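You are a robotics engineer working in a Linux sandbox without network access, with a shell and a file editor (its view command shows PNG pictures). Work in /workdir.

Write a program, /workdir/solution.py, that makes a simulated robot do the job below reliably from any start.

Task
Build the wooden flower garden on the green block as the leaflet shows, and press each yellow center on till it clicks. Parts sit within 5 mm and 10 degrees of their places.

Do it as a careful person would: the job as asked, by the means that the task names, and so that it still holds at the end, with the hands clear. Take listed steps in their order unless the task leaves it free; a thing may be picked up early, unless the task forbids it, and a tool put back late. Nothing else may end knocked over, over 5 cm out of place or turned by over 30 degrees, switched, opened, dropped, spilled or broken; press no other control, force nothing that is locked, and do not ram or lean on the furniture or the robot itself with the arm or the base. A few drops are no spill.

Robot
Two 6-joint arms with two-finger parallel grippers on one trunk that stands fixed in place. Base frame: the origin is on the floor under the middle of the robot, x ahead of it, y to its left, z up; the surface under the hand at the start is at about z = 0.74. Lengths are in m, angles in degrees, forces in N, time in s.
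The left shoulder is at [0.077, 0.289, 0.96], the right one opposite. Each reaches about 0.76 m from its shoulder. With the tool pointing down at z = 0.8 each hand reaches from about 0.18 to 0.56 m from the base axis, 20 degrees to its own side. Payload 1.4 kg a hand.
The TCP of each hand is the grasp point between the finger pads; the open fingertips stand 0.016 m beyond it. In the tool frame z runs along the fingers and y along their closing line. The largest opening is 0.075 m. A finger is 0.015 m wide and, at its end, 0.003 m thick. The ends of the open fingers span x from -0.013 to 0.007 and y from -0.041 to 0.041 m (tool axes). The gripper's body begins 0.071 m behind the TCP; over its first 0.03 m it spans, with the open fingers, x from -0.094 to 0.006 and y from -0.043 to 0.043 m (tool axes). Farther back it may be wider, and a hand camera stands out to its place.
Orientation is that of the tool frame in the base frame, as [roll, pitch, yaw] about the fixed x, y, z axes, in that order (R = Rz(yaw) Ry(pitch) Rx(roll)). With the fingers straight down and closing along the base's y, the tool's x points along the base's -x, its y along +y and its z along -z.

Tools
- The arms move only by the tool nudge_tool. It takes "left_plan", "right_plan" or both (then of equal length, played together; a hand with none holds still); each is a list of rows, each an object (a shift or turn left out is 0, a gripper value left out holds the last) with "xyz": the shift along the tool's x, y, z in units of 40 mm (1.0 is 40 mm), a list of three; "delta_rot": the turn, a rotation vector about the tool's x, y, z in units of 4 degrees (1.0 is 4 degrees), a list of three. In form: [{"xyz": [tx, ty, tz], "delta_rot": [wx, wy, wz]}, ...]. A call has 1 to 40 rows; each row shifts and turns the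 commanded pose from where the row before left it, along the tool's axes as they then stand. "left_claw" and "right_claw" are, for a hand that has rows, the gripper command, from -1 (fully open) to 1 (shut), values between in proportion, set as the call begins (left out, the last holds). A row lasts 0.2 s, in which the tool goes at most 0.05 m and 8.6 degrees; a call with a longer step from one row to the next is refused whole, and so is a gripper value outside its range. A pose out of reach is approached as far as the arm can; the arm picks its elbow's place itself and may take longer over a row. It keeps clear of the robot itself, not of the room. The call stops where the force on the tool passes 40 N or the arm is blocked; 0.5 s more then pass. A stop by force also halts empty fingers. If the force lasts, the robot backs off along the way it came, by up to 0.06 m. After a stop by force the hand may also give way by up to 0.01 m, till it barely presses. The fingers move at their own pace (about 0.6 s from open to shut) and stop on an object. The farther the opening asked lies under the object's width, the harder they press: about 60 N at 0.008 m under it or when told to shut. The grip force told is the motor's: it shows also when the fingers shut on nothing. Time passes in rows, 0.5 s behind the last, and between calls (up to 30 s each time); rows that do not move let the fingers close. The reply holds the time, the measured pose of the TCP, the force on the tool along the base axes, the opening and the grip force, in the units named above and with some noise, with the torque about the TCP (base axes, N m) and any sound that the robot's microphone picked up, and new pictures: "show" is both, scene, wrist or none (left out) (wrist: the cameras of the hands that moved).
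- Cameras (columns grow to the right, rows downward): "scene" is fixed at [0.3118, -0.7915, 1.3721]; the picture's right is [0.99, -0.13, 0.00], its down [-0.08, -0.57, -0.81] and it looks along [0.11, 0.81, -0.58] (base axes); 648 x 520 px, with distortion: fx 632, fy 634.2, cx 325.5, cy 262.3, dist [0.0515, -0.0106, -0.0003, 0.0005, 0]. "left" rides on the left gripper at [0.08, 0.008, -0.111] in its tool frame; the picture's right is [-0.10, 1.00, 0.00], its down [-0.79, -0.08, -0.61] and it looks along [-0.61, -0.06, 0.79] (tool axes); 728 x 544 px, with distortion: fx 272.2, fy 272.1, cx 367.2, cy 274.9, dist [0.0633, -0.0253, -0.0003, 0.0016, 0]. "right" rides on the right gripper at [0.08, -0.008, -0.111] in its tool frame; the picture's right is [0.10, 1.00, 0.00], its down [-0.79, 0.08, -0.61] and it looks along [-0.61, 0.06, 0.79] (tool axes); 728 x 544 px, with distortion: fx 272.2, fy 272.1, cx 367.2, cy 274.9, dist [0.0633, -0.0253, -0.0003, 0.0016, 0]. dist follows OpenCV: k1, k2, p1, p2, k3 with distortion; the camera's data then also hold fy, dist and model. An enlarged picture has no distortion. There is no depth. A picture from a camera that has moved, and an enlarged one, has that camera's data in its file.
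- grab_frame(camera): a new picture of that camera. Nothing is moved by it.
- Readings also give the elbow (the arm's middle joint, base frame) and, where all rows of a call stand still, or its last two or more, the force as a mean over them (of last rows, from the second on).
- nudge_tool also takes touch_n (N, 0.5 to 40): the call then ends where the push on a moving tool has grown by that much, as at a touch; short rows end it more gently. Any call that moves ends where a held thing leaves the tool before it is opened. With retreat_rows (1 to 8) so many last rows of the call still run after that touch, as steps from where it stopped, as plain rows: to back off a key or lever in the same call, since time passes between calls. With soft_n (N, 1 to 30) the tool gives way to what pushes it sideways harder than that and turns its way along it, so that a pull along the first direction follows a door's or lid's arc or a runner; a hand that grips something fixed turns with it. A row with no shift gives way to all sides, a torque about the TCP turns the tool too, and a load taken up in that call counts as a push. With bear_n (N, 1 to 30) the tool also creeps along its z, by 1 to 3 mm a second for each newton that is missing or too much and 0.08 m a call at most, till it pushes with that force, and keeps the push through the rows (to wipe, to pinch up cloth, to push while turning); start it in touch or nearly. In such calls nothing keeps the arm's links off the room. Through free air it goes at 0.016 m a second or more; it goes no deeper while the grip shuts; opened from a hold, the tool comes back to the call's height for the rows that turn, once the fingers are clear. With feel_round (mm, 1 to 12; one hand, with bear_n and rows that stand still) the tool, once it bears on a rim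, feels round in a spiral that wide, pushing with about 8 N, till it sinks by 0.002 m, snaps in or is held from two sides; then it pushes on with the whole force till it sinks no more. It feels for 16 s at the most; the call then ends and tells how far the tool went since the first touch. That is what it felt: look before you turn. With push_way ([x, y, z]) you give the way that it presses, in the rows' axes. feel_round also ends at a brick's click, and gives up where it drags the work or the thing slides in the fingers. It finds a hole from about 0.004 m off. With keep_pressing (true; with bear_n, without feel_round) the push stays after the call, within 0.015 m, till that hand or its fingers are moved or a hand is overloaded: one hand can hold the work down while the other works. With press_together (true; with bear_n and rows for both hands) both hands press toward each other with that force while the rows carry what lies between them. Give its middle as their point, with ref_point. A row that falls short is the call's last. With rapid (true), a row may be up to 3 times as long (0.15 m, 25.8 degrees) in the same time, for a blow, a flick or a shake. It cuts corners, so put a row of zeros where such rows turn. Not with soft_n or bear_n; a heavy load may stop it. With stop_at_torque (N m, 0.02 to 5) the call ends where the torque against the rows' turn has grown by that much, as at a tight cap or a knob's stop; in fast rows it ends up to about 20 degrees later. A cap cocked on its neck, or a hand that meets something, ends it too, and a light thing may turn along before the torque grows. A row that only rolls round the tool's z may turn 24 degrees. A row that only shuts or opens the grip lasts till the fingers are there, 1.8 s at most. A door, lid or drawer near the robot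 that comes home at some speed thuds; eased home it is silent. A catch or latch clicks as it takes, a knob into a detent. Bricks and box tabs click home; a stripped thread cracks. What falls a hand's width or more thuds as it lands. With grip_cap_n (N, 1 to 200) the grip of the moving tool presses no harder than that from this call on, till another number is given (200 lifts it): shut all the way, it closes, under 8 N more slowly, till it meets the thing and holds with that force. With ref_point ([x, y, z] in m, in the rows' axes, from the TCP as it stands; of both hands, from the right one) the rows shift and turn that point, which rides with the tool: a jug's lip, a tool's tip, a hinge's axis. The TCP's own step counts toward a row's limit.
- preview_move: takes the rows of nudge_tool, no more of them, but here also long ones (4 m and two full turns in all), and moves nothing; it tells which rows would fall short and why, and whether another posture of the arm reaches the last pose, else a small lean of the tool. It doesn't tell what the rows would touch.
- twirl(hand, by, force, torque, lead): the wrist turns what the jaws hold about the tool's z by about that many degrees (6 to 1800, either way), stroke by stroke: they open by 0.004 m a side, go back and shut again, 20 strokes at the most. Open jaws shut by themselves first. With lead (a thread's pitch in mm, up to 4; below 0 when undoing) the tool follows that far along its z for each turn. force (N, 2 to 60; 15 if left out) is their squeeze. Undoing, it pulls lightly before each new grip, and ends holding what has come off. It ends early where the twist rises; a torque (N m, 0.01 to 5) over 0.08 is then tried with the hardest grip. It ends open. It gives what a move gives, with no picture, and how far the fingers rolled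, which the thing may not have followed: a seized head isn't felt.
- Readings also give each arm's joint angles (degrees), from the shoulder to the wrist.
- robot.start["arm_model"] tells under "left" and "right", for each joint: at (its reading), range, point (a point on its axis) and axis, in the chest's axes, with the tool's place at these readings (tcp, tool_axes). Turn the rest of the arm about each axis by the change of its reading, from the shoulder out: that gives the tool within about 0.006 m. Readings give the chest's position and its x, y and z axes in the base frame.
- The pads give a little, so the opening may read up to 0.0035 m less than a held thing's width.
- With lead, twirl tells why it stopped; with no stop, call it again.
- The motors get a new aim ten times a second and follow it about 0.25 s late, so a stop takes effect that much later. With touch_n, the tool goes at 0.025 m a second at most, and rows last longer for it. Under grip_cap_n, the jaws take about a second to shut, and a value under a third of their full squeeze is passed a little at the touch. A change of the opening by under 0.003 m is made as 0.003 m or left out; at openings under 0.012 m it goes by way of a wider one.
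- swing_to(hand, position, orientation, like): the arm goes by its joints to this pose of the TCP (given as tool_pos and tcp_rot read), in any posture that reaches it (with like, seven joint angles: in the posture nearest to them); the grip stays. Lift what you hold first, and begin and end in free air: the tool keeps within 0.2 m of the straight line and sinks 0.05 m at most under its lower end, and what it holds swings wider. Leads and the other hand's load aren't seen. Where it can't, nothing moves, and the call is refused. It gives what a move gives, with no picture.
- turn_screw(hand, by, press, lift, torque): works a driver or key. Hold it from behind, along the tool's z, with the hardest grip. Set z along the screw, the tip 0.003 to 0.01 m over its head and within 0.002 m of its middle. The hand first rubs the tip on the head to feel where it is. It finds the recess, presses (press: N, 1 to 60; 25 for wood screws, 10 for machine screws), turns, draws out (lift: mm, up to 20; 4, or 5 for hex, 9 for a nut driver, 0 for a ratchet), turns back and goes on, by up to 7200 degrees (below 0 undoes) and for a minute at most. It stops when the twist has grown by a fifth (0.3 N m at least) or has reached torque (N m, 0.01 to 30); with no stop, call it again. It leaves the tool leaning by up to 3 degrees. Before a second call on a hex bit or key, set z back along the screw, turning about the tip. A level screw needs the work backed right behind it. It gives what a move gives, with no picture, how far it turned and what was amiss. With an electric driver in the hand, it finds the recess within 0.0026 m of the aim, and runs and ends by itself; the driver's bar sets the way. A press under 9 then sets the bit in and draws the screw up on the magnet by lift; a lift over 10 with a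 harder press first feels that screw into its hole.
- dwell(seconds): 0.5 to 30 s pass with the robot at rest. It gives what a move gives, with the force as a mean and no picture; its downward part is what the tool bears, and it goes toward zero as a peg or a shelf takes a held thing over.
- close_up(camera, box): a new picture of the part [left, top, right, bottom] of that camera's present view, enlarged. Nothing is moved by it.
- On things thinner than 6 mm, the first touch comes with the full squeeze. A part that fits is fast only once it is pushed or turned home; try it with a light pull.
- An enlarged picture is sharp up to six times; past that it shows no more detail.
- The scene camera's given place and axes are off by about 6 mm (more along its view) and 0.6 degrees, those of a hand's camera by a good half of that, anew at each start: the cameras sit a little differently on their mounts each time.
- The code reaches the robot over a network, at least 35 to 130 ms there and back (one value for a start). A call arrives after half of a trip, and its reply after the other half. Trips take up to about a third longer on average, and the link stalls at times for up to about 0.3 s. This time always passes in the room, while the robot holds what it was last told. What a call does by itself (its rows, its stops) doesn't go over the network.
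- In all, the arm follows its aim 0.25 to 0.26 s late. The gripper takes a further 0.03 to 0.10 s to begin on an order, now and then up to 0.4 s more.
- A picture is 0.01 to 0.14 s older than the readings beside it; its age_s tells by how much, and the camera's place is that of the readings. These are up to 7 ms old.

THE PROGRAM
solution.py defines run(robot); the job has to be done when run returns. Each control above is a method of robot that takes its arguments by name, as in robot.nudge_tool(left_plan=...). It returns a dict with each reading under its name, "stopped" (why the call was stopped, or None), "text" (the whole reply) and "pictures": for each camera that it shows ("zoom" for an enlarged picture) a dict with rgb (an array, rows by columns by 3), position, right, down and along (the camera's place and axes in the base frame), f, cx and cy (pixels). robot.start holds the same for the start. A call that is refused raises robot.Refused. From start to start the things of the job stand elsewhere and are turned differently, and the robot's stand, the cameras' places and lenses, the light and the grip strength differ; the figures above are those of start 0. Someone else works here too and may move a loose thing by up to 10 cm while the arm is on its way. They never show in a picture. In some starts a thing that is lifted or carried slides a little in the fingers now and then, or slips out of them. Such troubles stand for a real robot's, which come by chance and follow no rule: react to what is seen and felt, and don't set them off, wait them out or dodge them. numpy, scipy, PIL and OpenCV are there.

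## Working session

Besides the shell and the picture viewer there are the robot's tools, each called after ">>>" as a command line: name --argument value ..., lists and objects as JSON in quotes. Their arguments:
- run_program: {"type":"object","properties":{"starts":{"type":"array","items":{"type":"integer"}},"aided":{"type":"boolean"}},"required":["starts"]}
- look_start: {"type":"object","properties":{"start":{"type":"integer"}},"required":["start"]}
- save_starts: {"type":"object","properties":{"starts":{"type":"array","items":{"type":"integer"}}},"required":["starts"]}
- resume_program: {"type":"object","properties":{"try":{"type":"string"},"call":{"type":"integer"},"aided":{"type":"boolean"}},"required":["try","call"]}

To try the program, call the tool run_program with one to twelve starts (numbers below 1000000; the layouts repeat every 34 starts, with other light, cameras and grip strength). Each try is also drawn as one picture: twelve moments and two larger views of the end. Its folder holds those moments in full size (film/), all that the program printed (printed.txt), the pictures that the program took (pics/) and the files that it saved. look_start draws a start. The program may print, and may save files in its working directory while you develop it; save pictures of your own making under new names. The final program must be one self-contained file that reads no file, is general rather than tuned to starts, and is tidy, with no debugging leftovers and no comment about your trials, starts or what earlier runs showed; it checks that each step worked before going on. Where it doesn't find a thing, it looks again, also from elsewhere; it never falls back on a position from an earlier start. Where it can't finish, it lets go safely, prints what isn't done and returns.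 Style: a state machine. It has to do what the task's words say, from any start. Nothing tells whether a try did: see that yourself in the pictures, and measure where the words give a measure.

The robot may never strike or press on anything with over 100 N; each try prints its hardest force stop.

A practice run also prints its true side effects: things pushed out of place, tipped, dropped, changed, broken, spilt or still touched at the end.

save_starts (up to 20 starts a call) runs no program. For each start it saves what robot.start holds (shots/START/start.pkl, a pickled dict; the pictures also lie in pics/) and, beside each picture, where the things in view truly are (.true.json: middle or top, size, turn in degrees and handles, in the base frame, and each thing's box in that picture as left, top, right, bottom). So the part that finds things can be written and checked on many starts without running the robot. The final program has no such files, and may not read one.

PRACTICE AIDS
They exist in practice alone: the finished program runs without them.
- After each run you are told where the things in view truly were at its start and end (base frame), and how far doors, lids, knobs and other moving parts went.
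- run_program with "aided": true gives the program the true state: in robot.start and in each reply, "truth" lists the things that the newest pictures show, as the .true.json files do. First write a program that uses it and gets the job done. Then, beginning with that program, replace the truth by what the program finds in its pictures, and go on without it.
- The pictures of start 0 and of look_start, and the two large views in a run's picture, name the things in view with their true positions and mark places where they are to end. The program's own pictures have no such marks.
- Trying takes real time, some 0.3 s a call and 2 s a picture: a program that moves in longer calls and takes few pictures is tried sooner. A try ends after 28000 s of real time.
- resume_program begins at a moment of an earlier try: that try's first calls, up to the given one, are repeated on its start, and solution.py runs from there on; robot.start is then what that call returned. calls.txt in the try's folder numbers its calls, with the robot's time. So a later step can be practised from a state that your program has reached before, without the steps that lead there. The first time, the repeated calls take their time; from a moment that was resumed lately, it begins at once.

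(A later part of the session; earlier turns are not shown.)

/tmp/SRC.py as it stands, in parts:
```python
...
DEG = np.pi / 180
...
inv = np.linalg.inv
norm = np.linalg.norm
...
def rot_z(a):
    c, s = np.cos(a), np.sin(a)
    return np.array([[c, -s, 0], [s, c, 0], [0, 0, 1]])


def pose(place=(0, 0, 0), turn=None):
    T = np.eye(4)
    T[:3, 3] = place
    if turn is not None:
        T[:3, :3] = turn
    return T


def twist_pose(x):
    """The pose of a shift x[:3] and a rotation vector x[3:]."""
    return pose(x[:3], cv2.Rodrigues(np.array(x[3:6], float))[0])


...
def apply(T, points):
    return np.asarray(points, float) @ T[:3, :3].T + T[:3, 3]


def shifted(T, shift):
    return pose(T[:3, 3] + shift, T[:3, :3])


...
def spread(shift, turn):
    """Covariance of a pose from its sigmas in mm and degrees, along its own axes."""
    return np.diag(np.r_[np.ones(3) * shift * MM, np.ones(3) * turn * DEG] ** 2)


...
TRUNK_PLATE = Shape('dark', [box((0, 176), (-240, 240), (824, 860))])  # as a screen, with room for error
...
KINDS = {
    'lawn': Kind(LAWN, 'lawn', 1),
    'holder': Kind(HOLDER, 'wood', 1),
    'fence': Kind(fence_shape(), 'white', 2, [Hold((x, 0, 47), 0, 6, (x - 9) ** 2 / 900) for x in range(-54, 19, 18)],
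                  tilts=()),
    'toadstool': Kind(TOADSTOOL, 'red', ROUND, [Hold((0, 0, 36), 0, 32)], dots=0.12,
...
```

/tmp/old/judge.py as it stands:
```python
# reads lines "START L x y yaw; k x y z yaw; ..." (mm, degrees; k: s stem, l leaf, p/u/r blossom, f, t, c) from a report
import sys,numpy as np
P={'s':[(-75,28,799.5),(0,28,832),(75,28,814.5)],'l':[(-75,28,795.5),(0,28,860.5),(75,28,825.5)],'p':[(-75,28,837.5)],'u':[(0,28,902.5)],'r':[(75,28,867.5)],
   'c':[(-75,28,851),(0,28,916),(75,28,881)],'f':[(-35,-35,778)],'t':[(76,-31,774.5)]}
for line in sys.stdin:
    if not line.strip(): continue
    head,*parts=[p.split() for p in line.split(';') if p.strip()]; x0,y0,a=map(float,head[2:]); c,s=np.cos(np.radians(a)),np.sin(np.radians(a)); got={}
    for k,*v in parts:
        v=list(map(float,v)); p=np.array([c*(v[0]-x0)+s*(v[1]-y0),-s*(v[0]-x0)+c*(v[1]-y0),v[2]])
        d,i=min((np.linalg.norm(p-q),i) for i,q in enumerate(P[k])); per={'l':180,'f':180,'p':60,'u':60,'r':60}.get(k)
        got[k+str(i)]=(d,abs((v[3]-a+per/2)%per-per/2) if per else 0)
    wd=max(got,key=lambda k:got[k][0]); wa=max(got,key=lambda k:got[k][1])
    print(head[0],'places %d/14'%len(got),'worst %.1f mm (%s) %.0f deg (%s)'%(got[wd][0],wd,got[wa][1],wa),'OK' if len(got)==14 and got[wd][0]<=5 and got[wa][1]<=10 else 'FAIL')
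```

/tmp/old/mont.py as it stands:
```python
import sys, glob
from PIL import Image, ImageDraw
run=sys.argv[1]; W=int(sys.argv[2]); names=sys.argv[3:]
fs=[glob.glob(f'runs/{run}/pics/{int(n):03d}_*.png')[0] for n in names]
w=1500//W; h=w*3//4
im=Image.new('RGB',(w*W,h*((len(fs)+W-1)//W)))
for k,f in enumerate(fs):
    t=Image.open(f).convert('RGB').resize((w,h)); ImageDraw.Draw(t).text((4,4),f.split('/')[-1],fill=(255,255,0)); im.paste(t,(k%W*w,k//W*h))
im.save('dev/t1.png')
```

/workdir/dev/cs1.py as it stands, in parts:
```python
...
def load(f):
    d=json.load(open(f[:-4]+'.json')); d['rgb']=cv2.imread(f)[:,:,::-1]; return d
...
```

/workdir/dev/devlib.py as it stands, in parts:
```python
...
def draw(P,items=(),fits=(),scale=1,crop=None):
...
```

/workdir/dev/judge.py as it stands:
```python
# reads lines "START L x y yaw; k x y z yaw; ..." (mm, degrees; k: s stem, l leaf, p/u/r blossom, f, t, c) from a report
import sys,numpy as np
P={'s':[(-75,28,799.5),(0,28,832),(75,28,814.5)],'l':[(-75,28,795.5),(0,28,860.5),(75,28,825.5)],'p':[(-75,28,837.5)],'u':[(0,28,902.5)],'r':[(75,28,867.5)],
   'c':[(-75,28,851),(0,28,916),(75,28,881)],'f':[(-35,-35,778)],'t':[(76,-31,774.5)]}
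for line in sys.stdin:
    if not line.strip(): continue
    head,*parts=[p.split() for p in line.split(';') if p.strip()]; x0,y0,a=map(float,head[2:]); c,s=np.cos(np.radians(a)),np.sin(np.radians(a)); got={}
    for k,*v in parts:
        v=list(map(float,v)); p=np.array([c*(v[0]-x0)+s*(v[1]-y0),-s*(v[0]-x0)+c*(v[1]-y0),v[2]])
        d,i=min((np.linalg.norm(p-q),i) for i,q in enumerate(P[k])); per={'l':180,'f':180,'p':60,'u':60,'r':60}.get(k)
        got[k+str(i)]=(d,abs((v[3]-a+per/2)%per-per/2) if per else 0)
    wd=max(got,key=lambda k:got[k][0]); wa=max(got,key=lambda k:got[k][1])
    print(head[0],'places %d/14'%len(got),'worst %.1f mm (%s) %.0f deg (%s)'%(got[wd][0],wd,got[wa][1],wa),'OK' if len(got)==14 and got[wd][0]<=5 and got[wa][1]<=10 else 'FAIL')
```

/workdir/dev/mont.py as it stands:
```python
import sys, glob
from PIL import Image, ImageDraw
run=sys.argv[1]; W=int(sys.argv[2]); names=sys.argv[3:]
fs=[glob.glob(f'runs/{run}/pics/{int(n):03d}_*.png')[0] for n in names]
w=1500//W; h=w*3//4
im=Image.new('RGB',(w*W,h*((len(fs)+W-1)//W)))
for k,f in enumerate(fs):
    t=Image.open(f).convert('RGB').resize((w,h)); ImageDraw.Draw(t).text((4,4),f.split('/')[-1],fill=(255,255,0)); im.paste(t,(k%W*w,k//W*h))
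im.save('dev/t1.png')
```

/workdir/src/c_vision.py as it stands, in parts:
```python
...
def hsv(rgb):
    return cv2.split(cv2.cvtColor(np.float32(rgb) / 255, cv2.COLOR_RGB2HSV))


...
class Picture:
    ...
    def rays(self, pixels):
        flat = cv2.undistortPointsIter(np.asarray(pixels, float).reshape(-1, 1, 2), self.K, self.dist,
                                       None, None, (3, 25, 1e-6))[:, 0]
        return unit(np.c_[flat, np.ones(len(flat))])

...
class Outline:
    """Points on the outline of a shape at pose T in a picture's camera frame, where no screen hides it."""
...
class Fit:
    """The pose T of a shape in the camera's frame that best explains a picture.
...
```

>>> run_program --starts '[429,430,431,432,433,434]'

```text
start 429: the program ran to its end; ended at 840 s after 505 calls; force stops 0; side effects: none; picture: runs/055_start429/film.png
truly, at the start (base frame, m): lawn block middle [0.287, -0.169, 0.753], turned 84.0 degrees; short stem middle [0.304, -0.422, 0.797], turned 154.0 degrees; leaf pair middle [0.265, 0.053, 0.744], turned -80.0 degrees; pink blossom middle [0.499, 0.004, 0.744], turned -93.0 degrees; long stem middle [0.349, -0.443, 0.83], turned 154.0 degrees; leaf pair middle [0.511, -0.179, 0.744], turned -96.0 degrees; purple blossom middle [0.416, -0.136, 0.744], turned -84.0 degrees; middling stem middle [0.259, -0.4, 0.812], turned 154.0 degrees; leaf pair middle [0.352, 0.017, 0.744], turned -164.0 degrees; red blossom middle [0.541, -0.081, 0.744], turned 120.0 degrees; picket fence middle [0.3, -0.371, 0.776], turned 154.0 degrees; wooden toadstool middle [0.515, -0.265, 0.766], turned -118.0 degrees; flower center middle [0.355, 0.168, 0.748], turned 88.0 degrees; flower center middle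 [0.416, 0.084, 0.748], turned 77.0 degrees; flower center middle [0.244, 0.169, 0.748], turned -35.0 degrees; worn pad middle [0.25, 0.245, 0.744], turned 180.0 degrees
truly, at the end (base frame, m): lawn block middle [0.287, -0.169, 0.753], turned 84.0 degrees; short stem middle [0.251, -0.241, 0.799], turned 162.0 degrees; leaf pair middle [0.259, -0.167, 0.86], turned -96.0 degrees; pink blossom middle [0.251, -0.241, 0.837], turned 145.0 degrees; long stem middle [0.259, -0.166, 0.832], turned -125.0 degrees; leaf pair middle [0.267, -0.092, 0.825], turned -96.0 degrees; purple blossom middle [0.259, -0.167, 0.902], turned -96.0 degrees; middling stem middle [0.267, -0.092, 0.814], turned -123.0 degrees; leaf pair middle [0.251, -0.241, 0.795], turned 84.0 degrees; red blossom middle [0.267, -0.092, 0.867], turned 143.0 degrees; picket fence middle [0.318, -0.207, 0.778], turned -96.0 degrees; wooden toadstool middle [0.326, -0.097, 0.774], turned -154.0 degrees; flower center middle [0.267, -0.092, 0.881], turned 68.0 degrees; flower center middle [0.259, -0.166, 0.916], turned -34.0 degrees; flower center middle [0.251, -0.241, 0.851], turned -22.0 degrees; stem block middle [0.291, -0.391, 0.752], turned 154.0 degrees

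start 430: the program ran to its end; ended at 896 s after 512 calls; force stops 0; side effects: none; picture: runs/055_start430/film.png
truly, at the start (base frame, m): lawn block middle [0.238, -0.236, 0.753], turned 91.0 degrees; short stem middle [0.313, -0.447, 0.797], turned -176.0 degrees; leaf pair middle [0.249, -0.062, 0.744], turned -60.0 degrees; pink blossom middle [0.47, 0.168, 0.744], turned -37.0 degrees; long stem middle [0.363, -0.444, 0.83], turned -176.0 degrees; leaf pair middle [0.415, -0.163, 0.744], turned 98.0 degrees; purple blossom middle [0.476, 0.042, 0.744], turned -96.0 degrees; middling stem middle [0.263, -0.451, 0.812], turned -176.0 degrees; leaf pair middle [0.519, -0.289, 0.744], turned -92.0 degrees; red blossom middle [0.436, -0.343, 0.744], turned -73.0 degrees; picket fence middle [0.285, -0.405, 0.776], turned -176.0 degrees; wooden toadstool middle [0.384, -0.249, 0.766], turned -52.0 degrees; flower center middle [0.276, 0.11, 0.748], turned -99.0 degrees; flower center middle [0.335, -0.036, 0.748], turned 96.0 degrees; flower center middle [0.512, -0.132, 0.748], turned -44.0 degrees; stem block middle [0.286, -0.427, 0.752], turned -176.0 degrees
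truly, at the end (base frame, m): lawn block middle [0.238, -0.235, 0.753], turned 91.0 degrees; short stem middle [0.212, -0.311, 0.799], turned -134.0 degrees; leaf pair middle [0.212, -0.311, 0.795], turned -89.0 degrees; pink blossom middle [0.211, -0.311, 0.837], turned 152.0 degrees; long stem middle [0.21, -0.236, 0.832], turned 17.0 degrees; leaf pair middle [0.208, -0.161, 0.825], turned 91.0 degrees; purple blossom middle [0.209, -0.236, 0.902], turned 152.0 degrees; middling stem middle [0.208, -0.161, 0.814], turned -88.0 degrees; leaf pair middle [0.21, -0.236, 0.86], turned 91.0 degrees; red blossom middle [0.208, -0.161, 0.867], turned -149.0 degrees; picket fence middle [0.274, -0.269, 0.778], turned -88.0 degrees; wooden toadstool middle [0.267, -0.159, 0.774], turned -37.0 degrees; flower center middle [0.208, -0.161, 0.881], turned -63.0 degrees; flower center middle [0.212, -0.311, 0.851], turned 16.0 degrees; flower center middle [0.209, -0.236, 0.916], turned -89.0 degrees; stem block middle [0.287, -0.427, 0.752], turned -176.0 degrees

start 431: the program ran to its end; ended at 1158 s after 759 calls; force stops 0; side effects: none; picture: runs/055_start431/film.png
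truly, at the start (base frame, m): lawn block middle [0.442, -0.235, 0.753], turned -93.0 degrees; short stem middle [0.434, -0.444, 0.797], turned -179.0 degrees; leaf pair middle [0.389, -0.008, 0.744], turned -121.0 degrees; pink blossom middle [0.637, 0.136, 0.744], turned 178.0 degrees; long stem middle [0.484, -0.443, 0.83], turned -179.0 degrees; leaf pair middle [0.335, 0.091, 0.744], turned -107.0 degrees; purple blossom middle [0.5, 0.154, 0.744], turned 40.0 degrees; middling stem middle [0.384, -0.445, 0.812], turned -179.0 degrees; leaf pair middle [0.615, -0.389, 0.744], turned 25.0 degrees; red blossom middle [0.623, -0.26, 0.744], turned 141.0 degrees; picket fence middle [0.408, -0.4, 0.776], turned -179.0 degrees; wooden toadstool middle [0.579, -0.485, 0.766], turned -96.0 degrees; flower center middle [0.53, 0.036, 0.748], turned 35.0 degrees; flower center middle [0.506, -0.044, 0.748], turned -6.0 degrees; flower center middle [0.322, -0.265, 0.748], turned -113.0 degrees; stem block middle [0.408, -0.422, 0.752], turned -179.0 degrees
truly, at the end (base frame, m): lawn block middle [0.442, -0.235, 0.753], turned -93.0 degrees; short stem middle [0.474, -0.162, 0.799], turned -153.0 degrees; leaf pair middle [0.474, -0.163, 0.795], turned -92.0 degrees; pink blossom middle [0.475, -0.162, 0.837], turned 147.0 degrees; long stem middle [0.47, -0.237, 0.832], turned -151.0 degrees; leaf pair middle [0.467, -0.312, 0.825], turned -94.0 degrees; purple blossom middle [0.471, -0.237, 0.902], turned -29.0 degrees; middling stem middle [0.466, -0.312, 0.814], turned -169.0 degrees; leaf pair middle [0.47, -0.237, 0.86], turned 91.0 degrees; red blossom middle [0.467, -0.312, 0.867], turned 146.0 degrees; picket fence middle [0.409, -0.198, 0.778], turned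 -93.0 degrees; wooden toadstool middle [0.408, -0.309, 0.774], turned -107.0 degrees; flower center middle [0.47, -0.237, 0.916], turned -16.0 degrees; flower center middle [0.474, -0.162, 0.851], turned -2.0 degrees; flower center middle [0.466, -0.312, 0.881], turned -113.0 degrees; stem block middle [0.409, -0.422, 0.752], turned -179.0 degrees

start 432: the program ran to its end; ended at 874 s after 541 calls; force stops 0; side effects: none; picture: runs/055_start432/film.png
truly, at the start (base frame, m): lawn block middle [0.255, -0.161, 0.753], turned -79.0 degrees; short stem middle [0.415, -0.396, 0.797], turned -160.0 degrees; leaf pair middle [0.229, 0.005, 0.744], turned 154.0 degrees; pink blossom middle [0.482, 0.127, 0.744], turned 111.0 degrees; long stem middle [0.462, -0.379, 0.83], turned -160.0 degrees; leaf pair middle [0.355, 0.028, 0.744], turned -89.0 degrees; purple blossom middle [0.481, -0.053, 0.744], turned -128.0 degrees; middling stem middle [0.368, -0.414, 0.812], turned -160.0 degrees; leaf pair middle [0.461, -0.21, 0.744], turned 134.0 degrees; red blossom middle [0.386, -0.063, 0.744], turned 138.0 degrees; picket fence middle [0.376, -0.364, 0.776], turned -160.0 degrees; wooden toadstool middle [0.233, -0.427, 0.766], turned 83.0 degrees; flower center middle [0.386, -0.236, 0.748], turned 38.0 degrees; flower center middle [0.186, 0.083, 0.748], turned 84.0 degrees; flower center middle [0.207, 0.18, 0.748], turned -31.0 degrees; stem block middle [0.384, -0.384, 0.752], turned -160.0 degrees
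truly, at the end (base frame, m): lawn block middle [0.255, -0.161, 0.753], turned -79.0 degrees; short stem middle [0.269, -0.083, 0.799], turned -91.0 degrees; leaf pair middle [0.296, -0.23, 0.825], turned 100.0 degrees; pink blossom middle [0.269, -0.083, 0.837], turned 40.0 degrees; long stem middle [0.282, -0.156, 0.832], turned -121.0 degrees; leaf pair middle [0.268, -0.083, 0.795], turned -79.0 degrees; purple blossom middle [0.282, -0.156, 0.902], turned 160.0 degrees; middling stem middle [0.296, -0.23, 0.814], turned -126.0 degrees; leaf pair middle [0.282, -0.156, 0.86], turned 101.0 degrees; red blossom middle [0.296, -0.23, 0.867], turned -20.0 degrees; picket fence middle [0.214, -0.133, 0.778], turned -79.0 degrees; wooden toadstool middle [0.238, -0.242, 0.774], turned 126.0 degrees; flower center middle [0.269, -0.083, 0.851], turned 48.0 degrees; flower center middle [0.282, -0.156, 0.916], turned -124.0 degrees; flower center middle [0.296, -0.23, 0.881], turned -65.0 degrees; new pad middle [0.22, 0.39, 0.744], turned -180.0 degrees

start 433: the program ran to its end; ended at 762 s after 379 calls; force stops 0; side effects: none; picture: runs/055_start433/film.png
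truly, at the start (base frame, m): lawn block middle [0.248, -0.202, 0.753], turned -88.0 degrees; short stem middle [0.281, -0.463, 0.797], turned 160.0 degrees; leaf pair middle [0.186, 0.162, 0.744], turned 101.0 degrees; pink blossom middle [0.269, 0.075, 0.744], turned 166.0 degrees; long stem middle [0.328, -0.48, 0.83], turned 160.0 degrees; leaf pair middle [0.405, -0.145, 0.744], turned 126.0 degrees; purple blossom middle [0.389, 0.05, 0.744], turned 158.0 degrees; middling stem middle [0.234, -0.446, 0.812], turned 160.0 degrees; leaf pair middle [0.445, -0.273, 0.744], turned -179.0 degrees; red blossom middle [0.415, -0.372, 0.744], turned 179.0 degrees; picket fence middle [0.272, -0.413, 0.776], turned 160.0 degrees; wooden toadstool middle [0.428, -0.466, 0.766], turned 176.0 degrees; flower center middle [0.475, -0.125, 0.748], turned -122.0 degrees; flower center middle [0.382, -0.044, 0.748], turned 79.0 degrees; flower center middle [0.487, -0.034, 0.748], turned 122.0 degrees; stem block middle [0.265, -0.434, 0.752], turned 160.0 degrees
truly, at the end (base frame, m): lawn block middle [0.248, -0.202, 0.753], turned -88.0 degrees; short stem middle [0.273, -0.126, 0.799], turned -119.0 degrees; leaf pair middle [0.186, 0.162, 0.744], turned 101.0 degrees; pink blossom middle [0.269, 0.075, 0.744], turned 166.0 degrees; long stem middle [0.276, -0.201, 0.832], turned -121.0 degrees; leaf pair middle [0.273, -0.127, 0.795], turned 92.0 degrees; purple blossom middle [0.389, 0.05, 0.744], turned 158.0 degrees; middling stem middle [0.277, -0.276, 0.814], turned -163.0 degrees; leaf pair middle [0.277, -0.276, 0.825], turned 91.0 degrees; red blossom middle [0.415, -0.372, 0.744], turned 179.0 degrees; picket fence middle [0.212, -0.168, 0.778], turned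 -88.0 degrees; wooden toadstool middle [0.218, -0.279, 0.774], turned -52.0 degrees; flower center middle [0.475, -0.125, 0.748], turned -122.0 degrees; flower center middle [0.382, -0.044, 0.748], turned 79.0 degrees; flower center middle [0.487, -0.034, 0.748], turned 122.0 degrees; stem block middle [0.264, -0.434, 0.752], turned 160.0 degrees
Not put on: leaf, pink blossom, red blossom, purple blossom, center, center, center
The last setback: the leaf cannot be made out

start 434: the program ran to its end; ended at 871 s after 530 calls; force stops 0; side effects: none; picture: runs/055_start434/film.png
truly, at the start (base frame, m): lawn block middle [0.404, -0.153, 0.753], turned -67.0 degrees; short stem middle [0.469, -0.425, 0.797], turned -167.0 degrees; leaf pair middle [0.469, 0.066, 0.744], turned -138.0 degrees; pink blossom middle [0.503, 0.207, 0.744], turned 164.0 degrees; long stem middle [0.517, -0.413, 0.83], turned -167.0 degrees; leaf pair middle [0.363, 0.133, 0.744], turned 42.0 degrees; purple blossom middle [0.589, 0.012, 0.744], turned 6.0 degrees; middling stem middle [0.42, -0.436, 0.812], turned -167.0 degrees; leaf pair middle [0.605, -0.227, 0.744], turned 65.0 degrees; red blossom middle [0.58, 0.112, 0.744], turned 116.0 degrees; picket fence middle [0.434, -0.387, 0.776], turned -167.0 degrees; wooden toadstool middle [0.671, -0.386, 0.766], turned 66.0 degrees; flower center middle [0.28, 0.132, 0.748], turned 32.0 degrees; flower center middle [0.387, 0.021, 0.748], turned 49.0 degrees; flower center middle [0.63, -0.148, 0.748], turned -20.0 degrees; worn pad middle [0.35, 0.295, 0.744], turned 180.0 degrees
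truly, at the end (base frame, m): lawn block middle [0.404, -0.153, 0.753], turned -67.0 degrees; short stem middle [0.401, -0.073, 0.799], turned -126.0 degrees; leaf pair middle [0.431, -0.144, 0.861], turned -67.0 degrees; pink blossom middle [0.401, -0.073, 0.837], turned 113.0 degrees; long stem middle [0.43, -0.144, 0.832], turned -126.0 degrees; leaf pair middle [0.46, -0.211, 0.825], turned -67.0 degrees; purple blossom middle [0.431, -0.146, 0.902], turned -8.0 degrees; middling stem middle [0.46, -0.212, 0.814], turned -140.0 degrees; leaf pair middle [0.401, -0.074, 0.795], turned 113.0 degrees; red blossom middle [0.46, -0.212, 0.867], turned 53.0 degrees; picket fence middle [0.358, -0.135, 0.778], turned -67.0 degrees; wooden toadstool middle [0.405, -0.235, 0.774], turned 156.0 degrees; flower center middle [0.46, -0.212, 0.881], turned -27.0 degrees; flower center middle [0.401, -0.073, 0.851], turned 52.0 degrees; flower center middle [0.431, -0.145, 0.916], turned 76.0 degrees; new pad middle [0.37, 0.39, 0.744], turned 180.0 degrees
```

```bash
cd /workdir && python3 dev/judge.py <<'E'
429 L 287 -169 84; s 251 -241 799; l 259 -167 860 -96; p 251 -241 837 145; s 259 -166 832; l 267 -92 825 -96; u 259 -167 902 -96; s 267 -92 814; l 251 -241 795 84; r 267 -92 867 143; f 318 -207 778 -96; t 326 -97 774; c 267 -92 881; c 259 -166 916; c 251 -241 851
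430 L 238 -235 91; s 212 -311 799; l 212 -311 795 -89; p 211 -311 837 152; s 210 -236 832; l 208 -161 825 91; u 209 -236 902 152; s 208 -161 814; l 210 -236 860 91; r 208 -161 867 -149; f 274 -269 778 -88; t 267 -159 774; c 208 -161 881; c 212 -311 851; c 209 -236 916
431 L 442 -235 -93; s 474 -162 799; l 474 -163 795 -92; p 475 -162 837 147; s 470 -237 832; l 467 -312 825 -94; u 471 -237 902 -29; s 466 -312 814; l 470 -237 860 91; r 467 -312 867 146; f 409 -198 778 -93; t 408 -309 774; c 470 -237 916; c 474 -162 851; c 466 -312 881
432 L 255 -161 -79; s 269 -83 799; l 296 -230 825 100; p 269 -83 837 40; s 282 -156 832; l 268 -83 795 -79; u 282 -156 902 160; s 296 -230 814; l 282 -156 860 101; r 296 -230 867 -20; f 214 -133 778 -79; t 238 -242 774; c 269 -83 851; c 282 -156 916; c 296 -230 881
434 L 404 -153 -67; s 401 -73 799; l 431 -144 861 -67; p 401 -73 837 113; s 430 -144 832; l 460 -211 825 -67; u 431 -146 902 -8; s 460 -212 814; l 401 -74 795 113; r 460 -212 867 53; f 358 -135 778 -67; t 405 -235 774; c 460 -212 881; c 401 -73 851; c 431 -145 916
E
for r in runs/055_*; do echo $r calls $(wc -l < $r/calls.txt) swings $(grep -c swing_to $r/calls.txt) printed $(wc -c < $r/printed.txt); done; ls runs/055_start433/pics | grep png | tail -75 | tr '\n' ' '; rm -f dev/t1.png; python3 dev/mont.py 055_start433 4 $(ls runs/055_start433/pics | grep png | tail -12 | cut -c1-3)
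```

```text
429 places 14/14 worst 1.1 mm (l1) 1 deg (p0) OK
430 places 14/14 worst 1.2 mm (u0) 1 deg (p0) OK
431 places 14/14 worst 1.5 mm (l0) 4 deg (u0) OK
432 places 14/14 worst 1.4 mm (s0) 1 deg (l2) OK
434 places 14/14 worst 4.2 mm (u0) 1 deg (u0) OK
runs/055_start429 calls 505 swings 0 printed 0
runs/055_start430 calls 512 swings 0 printed 0
runs/055_start431 calls 759 swings 0 printed 0
runs/055_start432 calls 541 swings 0 printed 0
runs/055_start433 calls 378 swings 4 printed 130
runs/055_start434 calls 530 swings 0 printed 0
316_left.png 317_zoom.png 320_left.png 323_right.png 324_right.png 326_right.png 327_right.png 328_right.png 330_left.png 331_left.png 332_left.png 333_left.png 335_left.png 336_left.png 337_zoom.png 340_left.png 343_right.png 344_right.png 345_right.png 346_right.png 348_right.png 350_left.png 351_left.png 352_left.png 353_left.png 354_left.png 355_left.png 358_left.png 361_left.png 362_left.png 363_zoom.png 366_left.png 369_right.png 370_right.png 371_right.png 372_right.png 373_right.png 376_left.png 377_left.png 378_left.png 379_left.png 380_left.png 381_left.png 382_zoom.png 385_left.png 387_left.png 389_zoom.png 391_left.png 393_right.png 394_right.png 395_right.png 396_right.png 397_right.png 399_left.png 400_left.png 401_left.png 403_left.png 404_left.png 405_left.png 406_zoom.png 408_left.png 410_right.png 411_right.png 412_right.png 413_right.png 414_right.png 417_left.png 418_left.png 419_left.png 420_left.png 421_left.png 422_left.png 424_right.png 425_right.png 426_right.png 
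```

View /workdir/dev/t1.png

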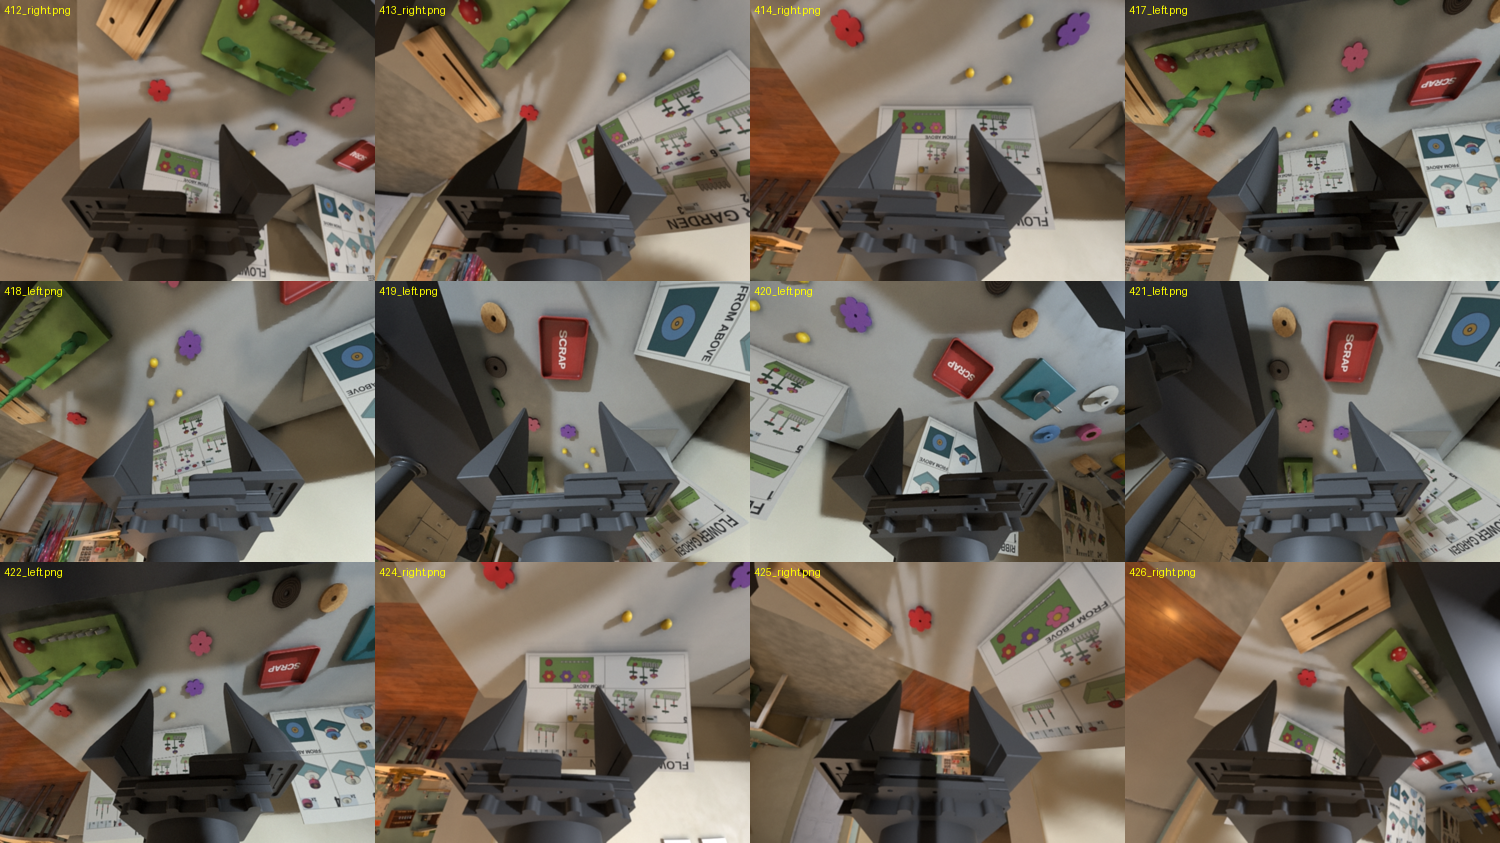

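```bash
cd /workdir && grep -n -B2 swing_to runs/055_start433/calls.txt | cut -d: -f2- | awk '{printf "%s | ", $0}'; echo; ls runs/055_start433/pics | grep png | tail -95 | head -21 | tr '\n' ' '; rm -f dev/t1.png; python3 dev/mont.py 055_start433 4 316 317 336 337 362 363 381 382 387 389 405 406; grep -n "def resync" -A14 src/e_arm.py; grep -n "def send" -A32 src/e_arm.py
```

```text
279-279 483.6 s nudge_tool | 280-280 483.7 s grab_frame | 281 484.7 s swing_to | -- | 297-297 532.9 s nudge_tool | 298-298 533.0 s grab_frame | 299 534.2 s swing_to | -- | 320-320 591.1 s nudge_tool | 321-321 591.2 s grab_frame | 322 592.3 s swing_to | -- | 338-338 642.8 s nudge_tool | 339-339 642.9 s grab_frame | 340 645.3 s swing_to | 
271_zoom.png 279_right.png 280_zoom.png 292_right.png 293_zoom.png 295_right.png 296_zoom.png 298_left.png 299_zoom.png 301_left.png 303_right.png 305_right.png 306_right.png 307_right.png 308_right.png 310_left.png 311_left.png 312_left.png 314_left.png 315_left.png 316_left.png 113:    def resync(self):
114-        """A stop leaves the commanded pose unknown; this sets it anew.  Free air only."""
115-        told, reply, name = self.told, self.reply, self.name
116-        self.read(self.robot.swing_to(hand=name, position=reply[name + '_tool_pos'],
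117-                                      orientation=reply[name + '_tcp_rot'], like=reply[name + '_joint angles']))
118-        self.aim = told
119-
120-    def follow(self, path, stride, free, **options):
121-        """Go through joint postures.  Each command leads by its joint's lag, which is learnt in free air."""
122-        here, command = self.q, inverse(self.aim, self.side)
123-        command, aims = here if command is None else command, [self.aim]
124-        for goal in path:
125-            self.arrive(here)
126-            travel, forth = np.abs(goal - here), (goal > here).astype(int)
127-            lead = np.where(travel > 0.04 * DEG, self.lag[forth, range(6)], command - here)
98:    def send(self, aims, still=0, **options):
99-        """Take the commanded pose through the aims, one row each.  False if that was cut short."""
100-        aims = list(aims) + [aims[-1] if len(aims) else self.aim] * still
101-        for first in range(0, len(aims), 40):
102-            rows = []
103-            for aim in aims[first:first + 40]:
104-                step = pose_twist(inv(self.aim) @ aim)
105-                rows.append({'xyz': (step[:3] / 0.04).tolist(), 'delta_rot': (step[3:] / (4 * DEG)).tolist()})
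106-                self.aim = aim
107-            self.read(self.robot.nudge_tool(**{self.name + '_plan': rows}, **options))
108-            if self.reply['stopped'] or 'out of reach' in self.reply['text']:
109-                self.aim, self.adrift = self.told, True
110-                return False
111-        return True
112-
113-    def resync(self):
114-        """A stop leaves the commanded pose unknown; this sets it anew.  Free air only."""
115-        told, reply, name = self.told, self.reply, self.name
116-        self.read(self.robot.swing_to(hand=name, position=reply[name + '_tool_pos'],
117-                                      orientation=reply[name + '_tcp_rot'], like=reply[name + '_joint angles']))
118-        self.aim = told
119-
120-    def follow(self, path, stride, free, **options):
121-        """Go through joint postures.  Each command leads by its joint's lag, which is learnt in free air."""
122-        here, command = self.q, inverse(self.aim, self.side)
123-        command, aims = here if command is None else command, [self.aim]
124-        for goal in path:
125-            self.arrive(here)
126-            travel, forth = np.abs(goal - here), (goal > here).astype(int)
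127-            lead = np.where(travel > 0.04 * DEG, self.lag[forth, range(6)], command - here)
128-            for target, length in ((here + lead, 0.04), (goal + lead, stride)):
129-                ends = [forward(command + (target - command) * share, self.side) for share in np.linspace(0, 1, 5)]
130-                steps = np.array([pose_twist(inv(a) @ b) for a, b in zip(ends, ends[1:])])
```

View /workdir/dev/t1.png

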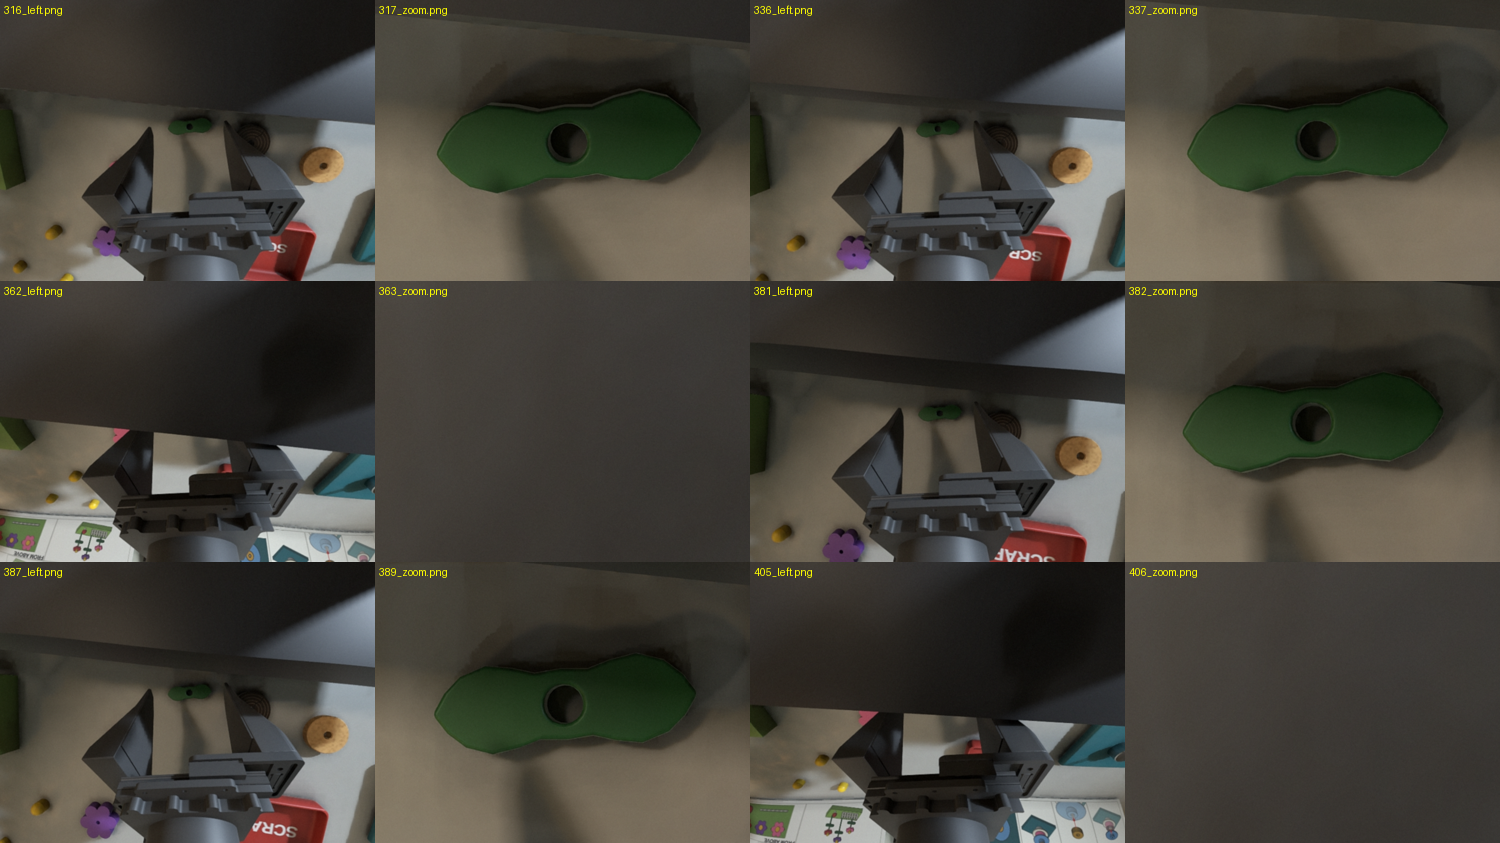

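```bash
cd /workdir && export OMP_NUM_THREADS=1 && rm -f dev/t1.png && cat > dev/cs7.py <<'E'
from devlib import *
R='/workdir/runs/055_start433/pics/'; ims=[]; sh=KINDS['leaf'].shape; dice=np.random.default_rng(0)
for n in (299,317,337,382,389):
    f=glob.glob(R+f'{n}_zoom.png')[0]; d=json.load(open(f[:-4]+'.json')); d['rgb']=cv2.imread(f)[:,:,::-1]
    for w in (0,-.03):
        P=Picture(d,1+w*np.array([1,0,-1])); T=inv(P.told)@pose([.186,.162,.74],rot_z(101*DEG))
        h,s,v=hsv(cv2.blur(P.rgb,(5,5))); m=(h>95)&(h<150)&(s>.35); ys,xs=np.nonzero(m)
        if len(xs)<500: print(n,'no leaf'); break
        ray=P.rays([[(np.percentile(xs,1)+np.percentile(xs,99))/2,(np.percentile(ys,1)+np.percentile(ys,99))/2]])[0]; c=apply(T,sh.middle); T=shifted(T,ray*norm(c)-c)
        best=max((Fit(P,sh,T,spread(4,3),(),T@twist_pose(dice.multivariate_normal(np.zeros(6),spread(2,2))),spread(1.5,1.5)) for _ in range(8)),key=lambda F:F.count)
        hid=Outline(P,sh,best.T,[(TRUNK_PLATE,inv(P.told))])
        print(n,w,'support %.2f count %d of %d, clear of the plate %d'%(best.support,best.count,best.expected,len(hid.points)))
        if not w: ims.append(cv2.resize(np.uint8(np.clip(draw(P,fits=[best])*1.8,0,255)),(500,375)))
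ims+=[ims[0]*0]*(-len(ims)%3); cv2.imwrite('/workdir/dev/t1.png',np.vstack([np.hstack(ims[i:i+3]) for i in range(0,len(ims),3)]))
E
python3 dev/cs7.py; grep -n "TRUNK_PLATE" src/*.py; grep -n "def in_view" -A12 src/h_plan.py
```

```text
299 0 support 1.00 count 435 of 630, clear of the plate 0
299 -0.03 support 1.00 count 437 of 630, clear of the plate 0
317 0 support 1.00 count 454 of 639, clear of the plate 0
317 -0.03 support 1.00 count 456 of 639, clear of the plate 0
337 0 support 1.00 count 467 of 634, clear of the plate 264
337 -0.03 support 0.99 count 460 of 634, clear of the plate 265
382 0 support 0.99 count 428 of 633, clear of the plate 633
382 -0.03 support 0.99 count 426 of 633, clear of the plate 633
389 0 support 0.97 count 462 of 639, clear of the plate 441
389 -0.03 support 0.97 count 453 of 638, clear of the plate 442
src/b_shapes.py:155:TRUNK_PLATE = Shape('dark', [box((0, 176), (-240, 240), (824, 860))])  # as a screen, with room for error
src/f_things.py:150:    return [(TRUNK_PLATE, np.eye(4))] + [(thing.shape, thing.world()) for thing in things
323:def in_view(hand, T, thing):
324-    """The share of a thing that the camera can make out from a pose of the tool."""
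325-    marks = apply(thing.world(), thing.shape.core(thing.kind.colour))
326-    return clear_share(apply(T, hand.camera.local[:3, 3]), marks, thing.kind.colour, solids(hand.things, thing))
327-
328-
329-def sight_poses(hand, step, T):
330-    """Tool poses above and beside T, best first, that show both the held part's foot and the mouth that it is at."""
331-    part, space = hand.load, room_for(hand.load, hand.things)
332-    others = solids(hand.things, part, step.base)
333-    around = box((-4, 4), (-4, 4), (-3, 3)) * MM
334-    mouth = apply(step.goal(), around + step.depth * UP)
335-    axes = np.array([np.cross(T[:3, 1], UP), T[:3, 1], UP])
```

View /workdir/dev/t1.png

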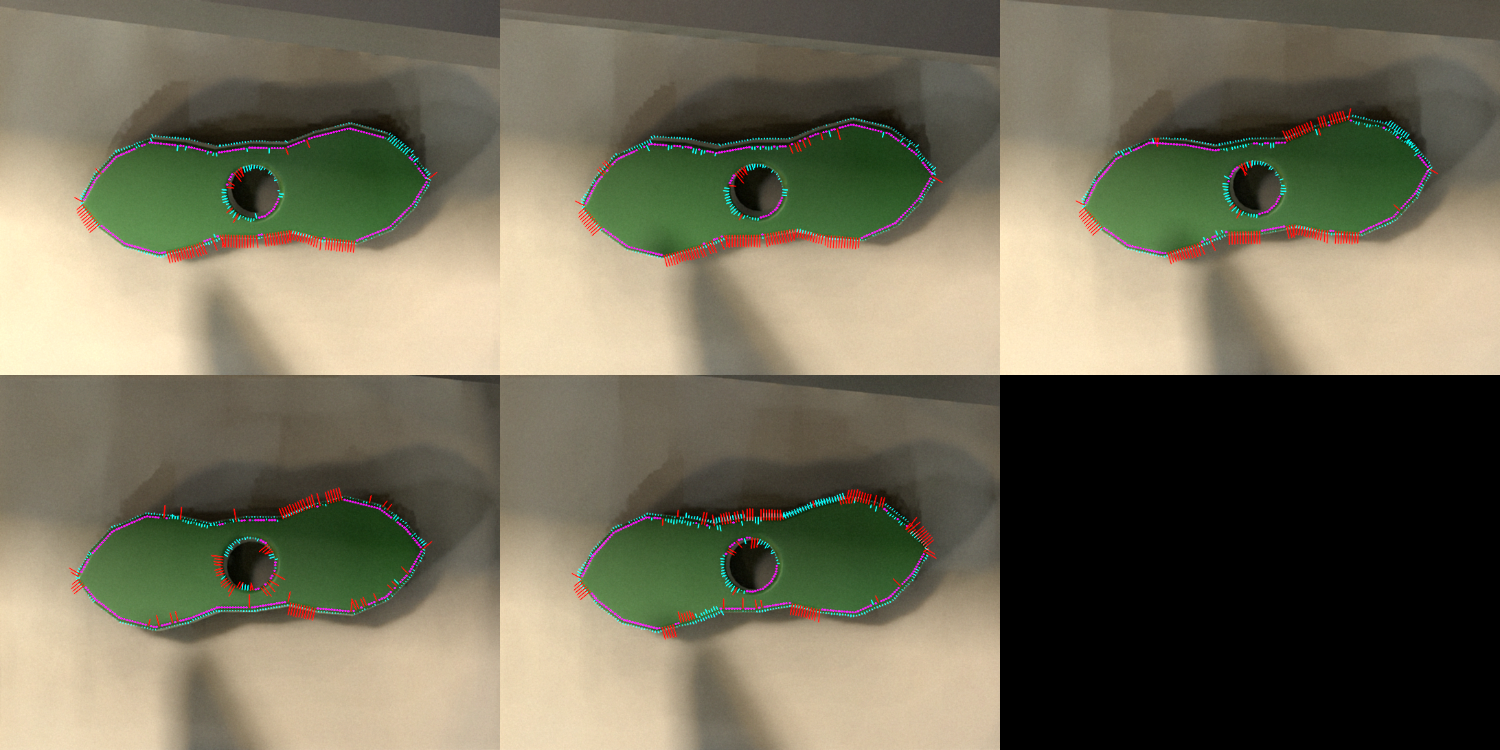

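```bash
cd /workdir && for r in runs/053_* runs/054_* runs/055_*; do echo $r $(date -r $r/solution.py +%H:%M:%S) $(date -r $r/pics/000_left.png +%H:%M:%S) $(date -r $r/film.png +%H:%M:%S); done; ls -d runs/*_start25 runs/*_start127 runs/*_start229 runs/*_start433 2>/dev/null; for r in $(ls -d runs/*_start25 runs/*_start229); do echo $r $(wc -l < $r/calls.txt) swings $(grep -c swing_to $r/calls.txt) "$(head -c 200 $r/printed.txt)"; done; md5sum solution.py dev/final_c.py
```

```text
runs/053_start1026 20:35:32 00:00:00 00:00:00
runs/054_start423 21:29:23 00:00:00 00:00:00
runs/054_start424 21:29:23 00:00:00 00:00:00
runs/054_start425 21:29:23 00:00:00 00:00:00
runs/054_start426 21:29:44 00:00:00 00:00:00
runs/054_start427 21:29:48 00:00:00 00:00:00
runs/054_start428 21:29:21 00:00:00 00:00:00
runs/055_start429 22:12:57 00:00:00 00:00:00
runs/055_start430 22:12:56 00:00:00 00:00:00
runs/055_start431 22:12:58 00:00:00 00:00:00
runs/055_start432 22:13:27 00:00:00 00:00:00
runs/055_start433 22:13:27 00:00:00 00:00:00
runs/055_start434 22:12:58 00:00:00 00:00:00
runs/022_start25
runs/041_start229
runs/055_start433
runs/022_start25 943 swings 0 
runs/041_start229 587 swings 0 
f69cc36bc2ddf5b8775f9740fd894439  solution.py
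f69cc36bc2ddf5b8775f9740fd894439  dev/final_c.py
```

View /workdir/runs/055_start434/film.png

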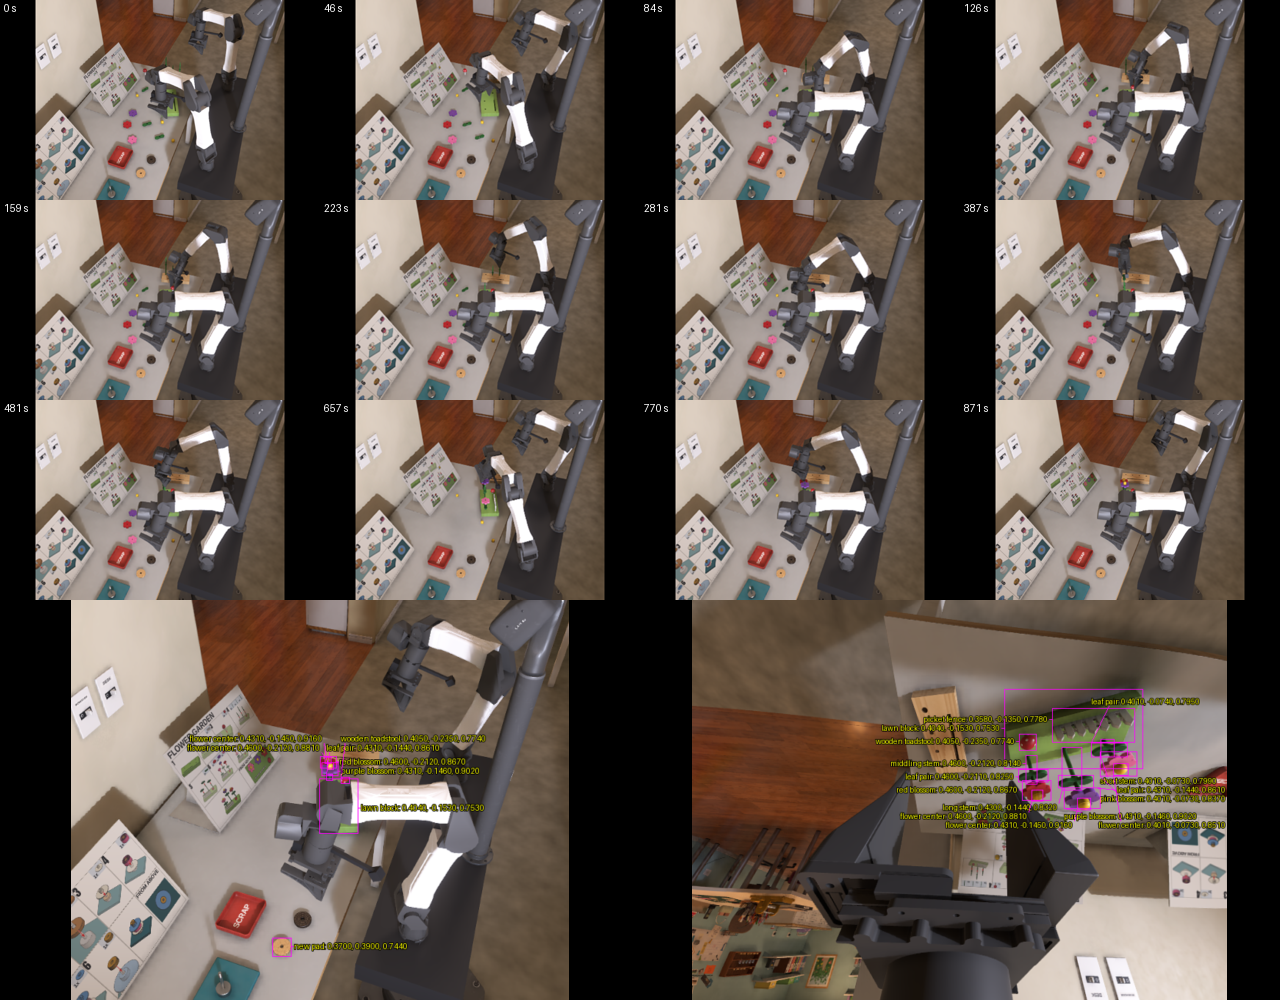

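```bash
cd /workdir && for p in $(ls runs | grep -E '^[0-9]' | cut -c1-3 | sort | uniq -c | awk '$1>=7{print $2}'); do echo batch $p n=$(ls -d runs/${p}_* | wc -l) $(for r in runs/${p}_*; do date -r $r/solution.py +%H:%M; done | sort | uniq -c | tr -s ' \n' ' '); done; ls -l --time-style=full-iso /tmp/bash_jobs.$UID | tail -12 | awk '{print $7,$9}'; sed -n 296,328p src/h_plan.py
```

```text
batch 010 n=12 4 09:13 4 09:14 4 09:15
batch 019 n=8 4 12:55 4 12:56
batch 022 n=8 4 14:54 4 14:55
batch 029 n=8 8 21:00
batch 038 n=8 8 03:24
batch 039 n=8 4 05:16 4 05:17
 
22:55:32.565270279 6ecefd640cc3
    """The cheapest grip by which to turn a part that is on."""
    way = min(ways(room_for(part, things), hands, part, part.world()), key=COST)
    return Haul(way.cost, part, way.hand, way.grip, None)


def plan_ahead(steps, part, hands, things):
    """A haul that gets a part out from behind the flowers before they stand, if that pays."""
    last = max(number for number, step in enumerate(steps) if step.name == part.name)
    now, later = room_for(part, things), room_for(part, things, steps[:last])
    picks, hemmed = (list(ways(space, hands, part, part.world())) for space in (now, later))
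    stem = next(step for step in steps if step.name == steps[last].base.name)
    there = room_for(part, things, steps[:last], steps[last].base)
    places = list(ways(there, hands, part, stem.goal() @ steps[last].seat, steps[last]))
    early, late, onward = (np.array([way.cost for way in some]) for some in (picks, hemmed, places))
    if late.min() < early.min() + 2.5 and (late + onward).min() < (early + onward).min() + RELAY_COST:
        return None
    return relay(part, picks, places, now, later, things, NEVER)


def clear_share(eye, points, colour, others):
    """The share of some points of a colour that an eye can make out among other solids."""
    hidden = np.zeros(len(points), bool)
    for shape, T in others:
        hidden |= shape.hides(apply(inv(T), eye), apply(inv(T), points), 2 * MM, colour)
    return 1 - hidden.mean()


def in_view(hand, T, thing):
    """The share of a thing that the camera can make out from a pose of the tool."""
    marks = apply(thing.world(), thing.shape.core(thing.kind.colour))
    return clear_share(apply(T, hand.camera.local[:3, 3]), marks, thing.kind.colour, solids(hand.things, thing))
```

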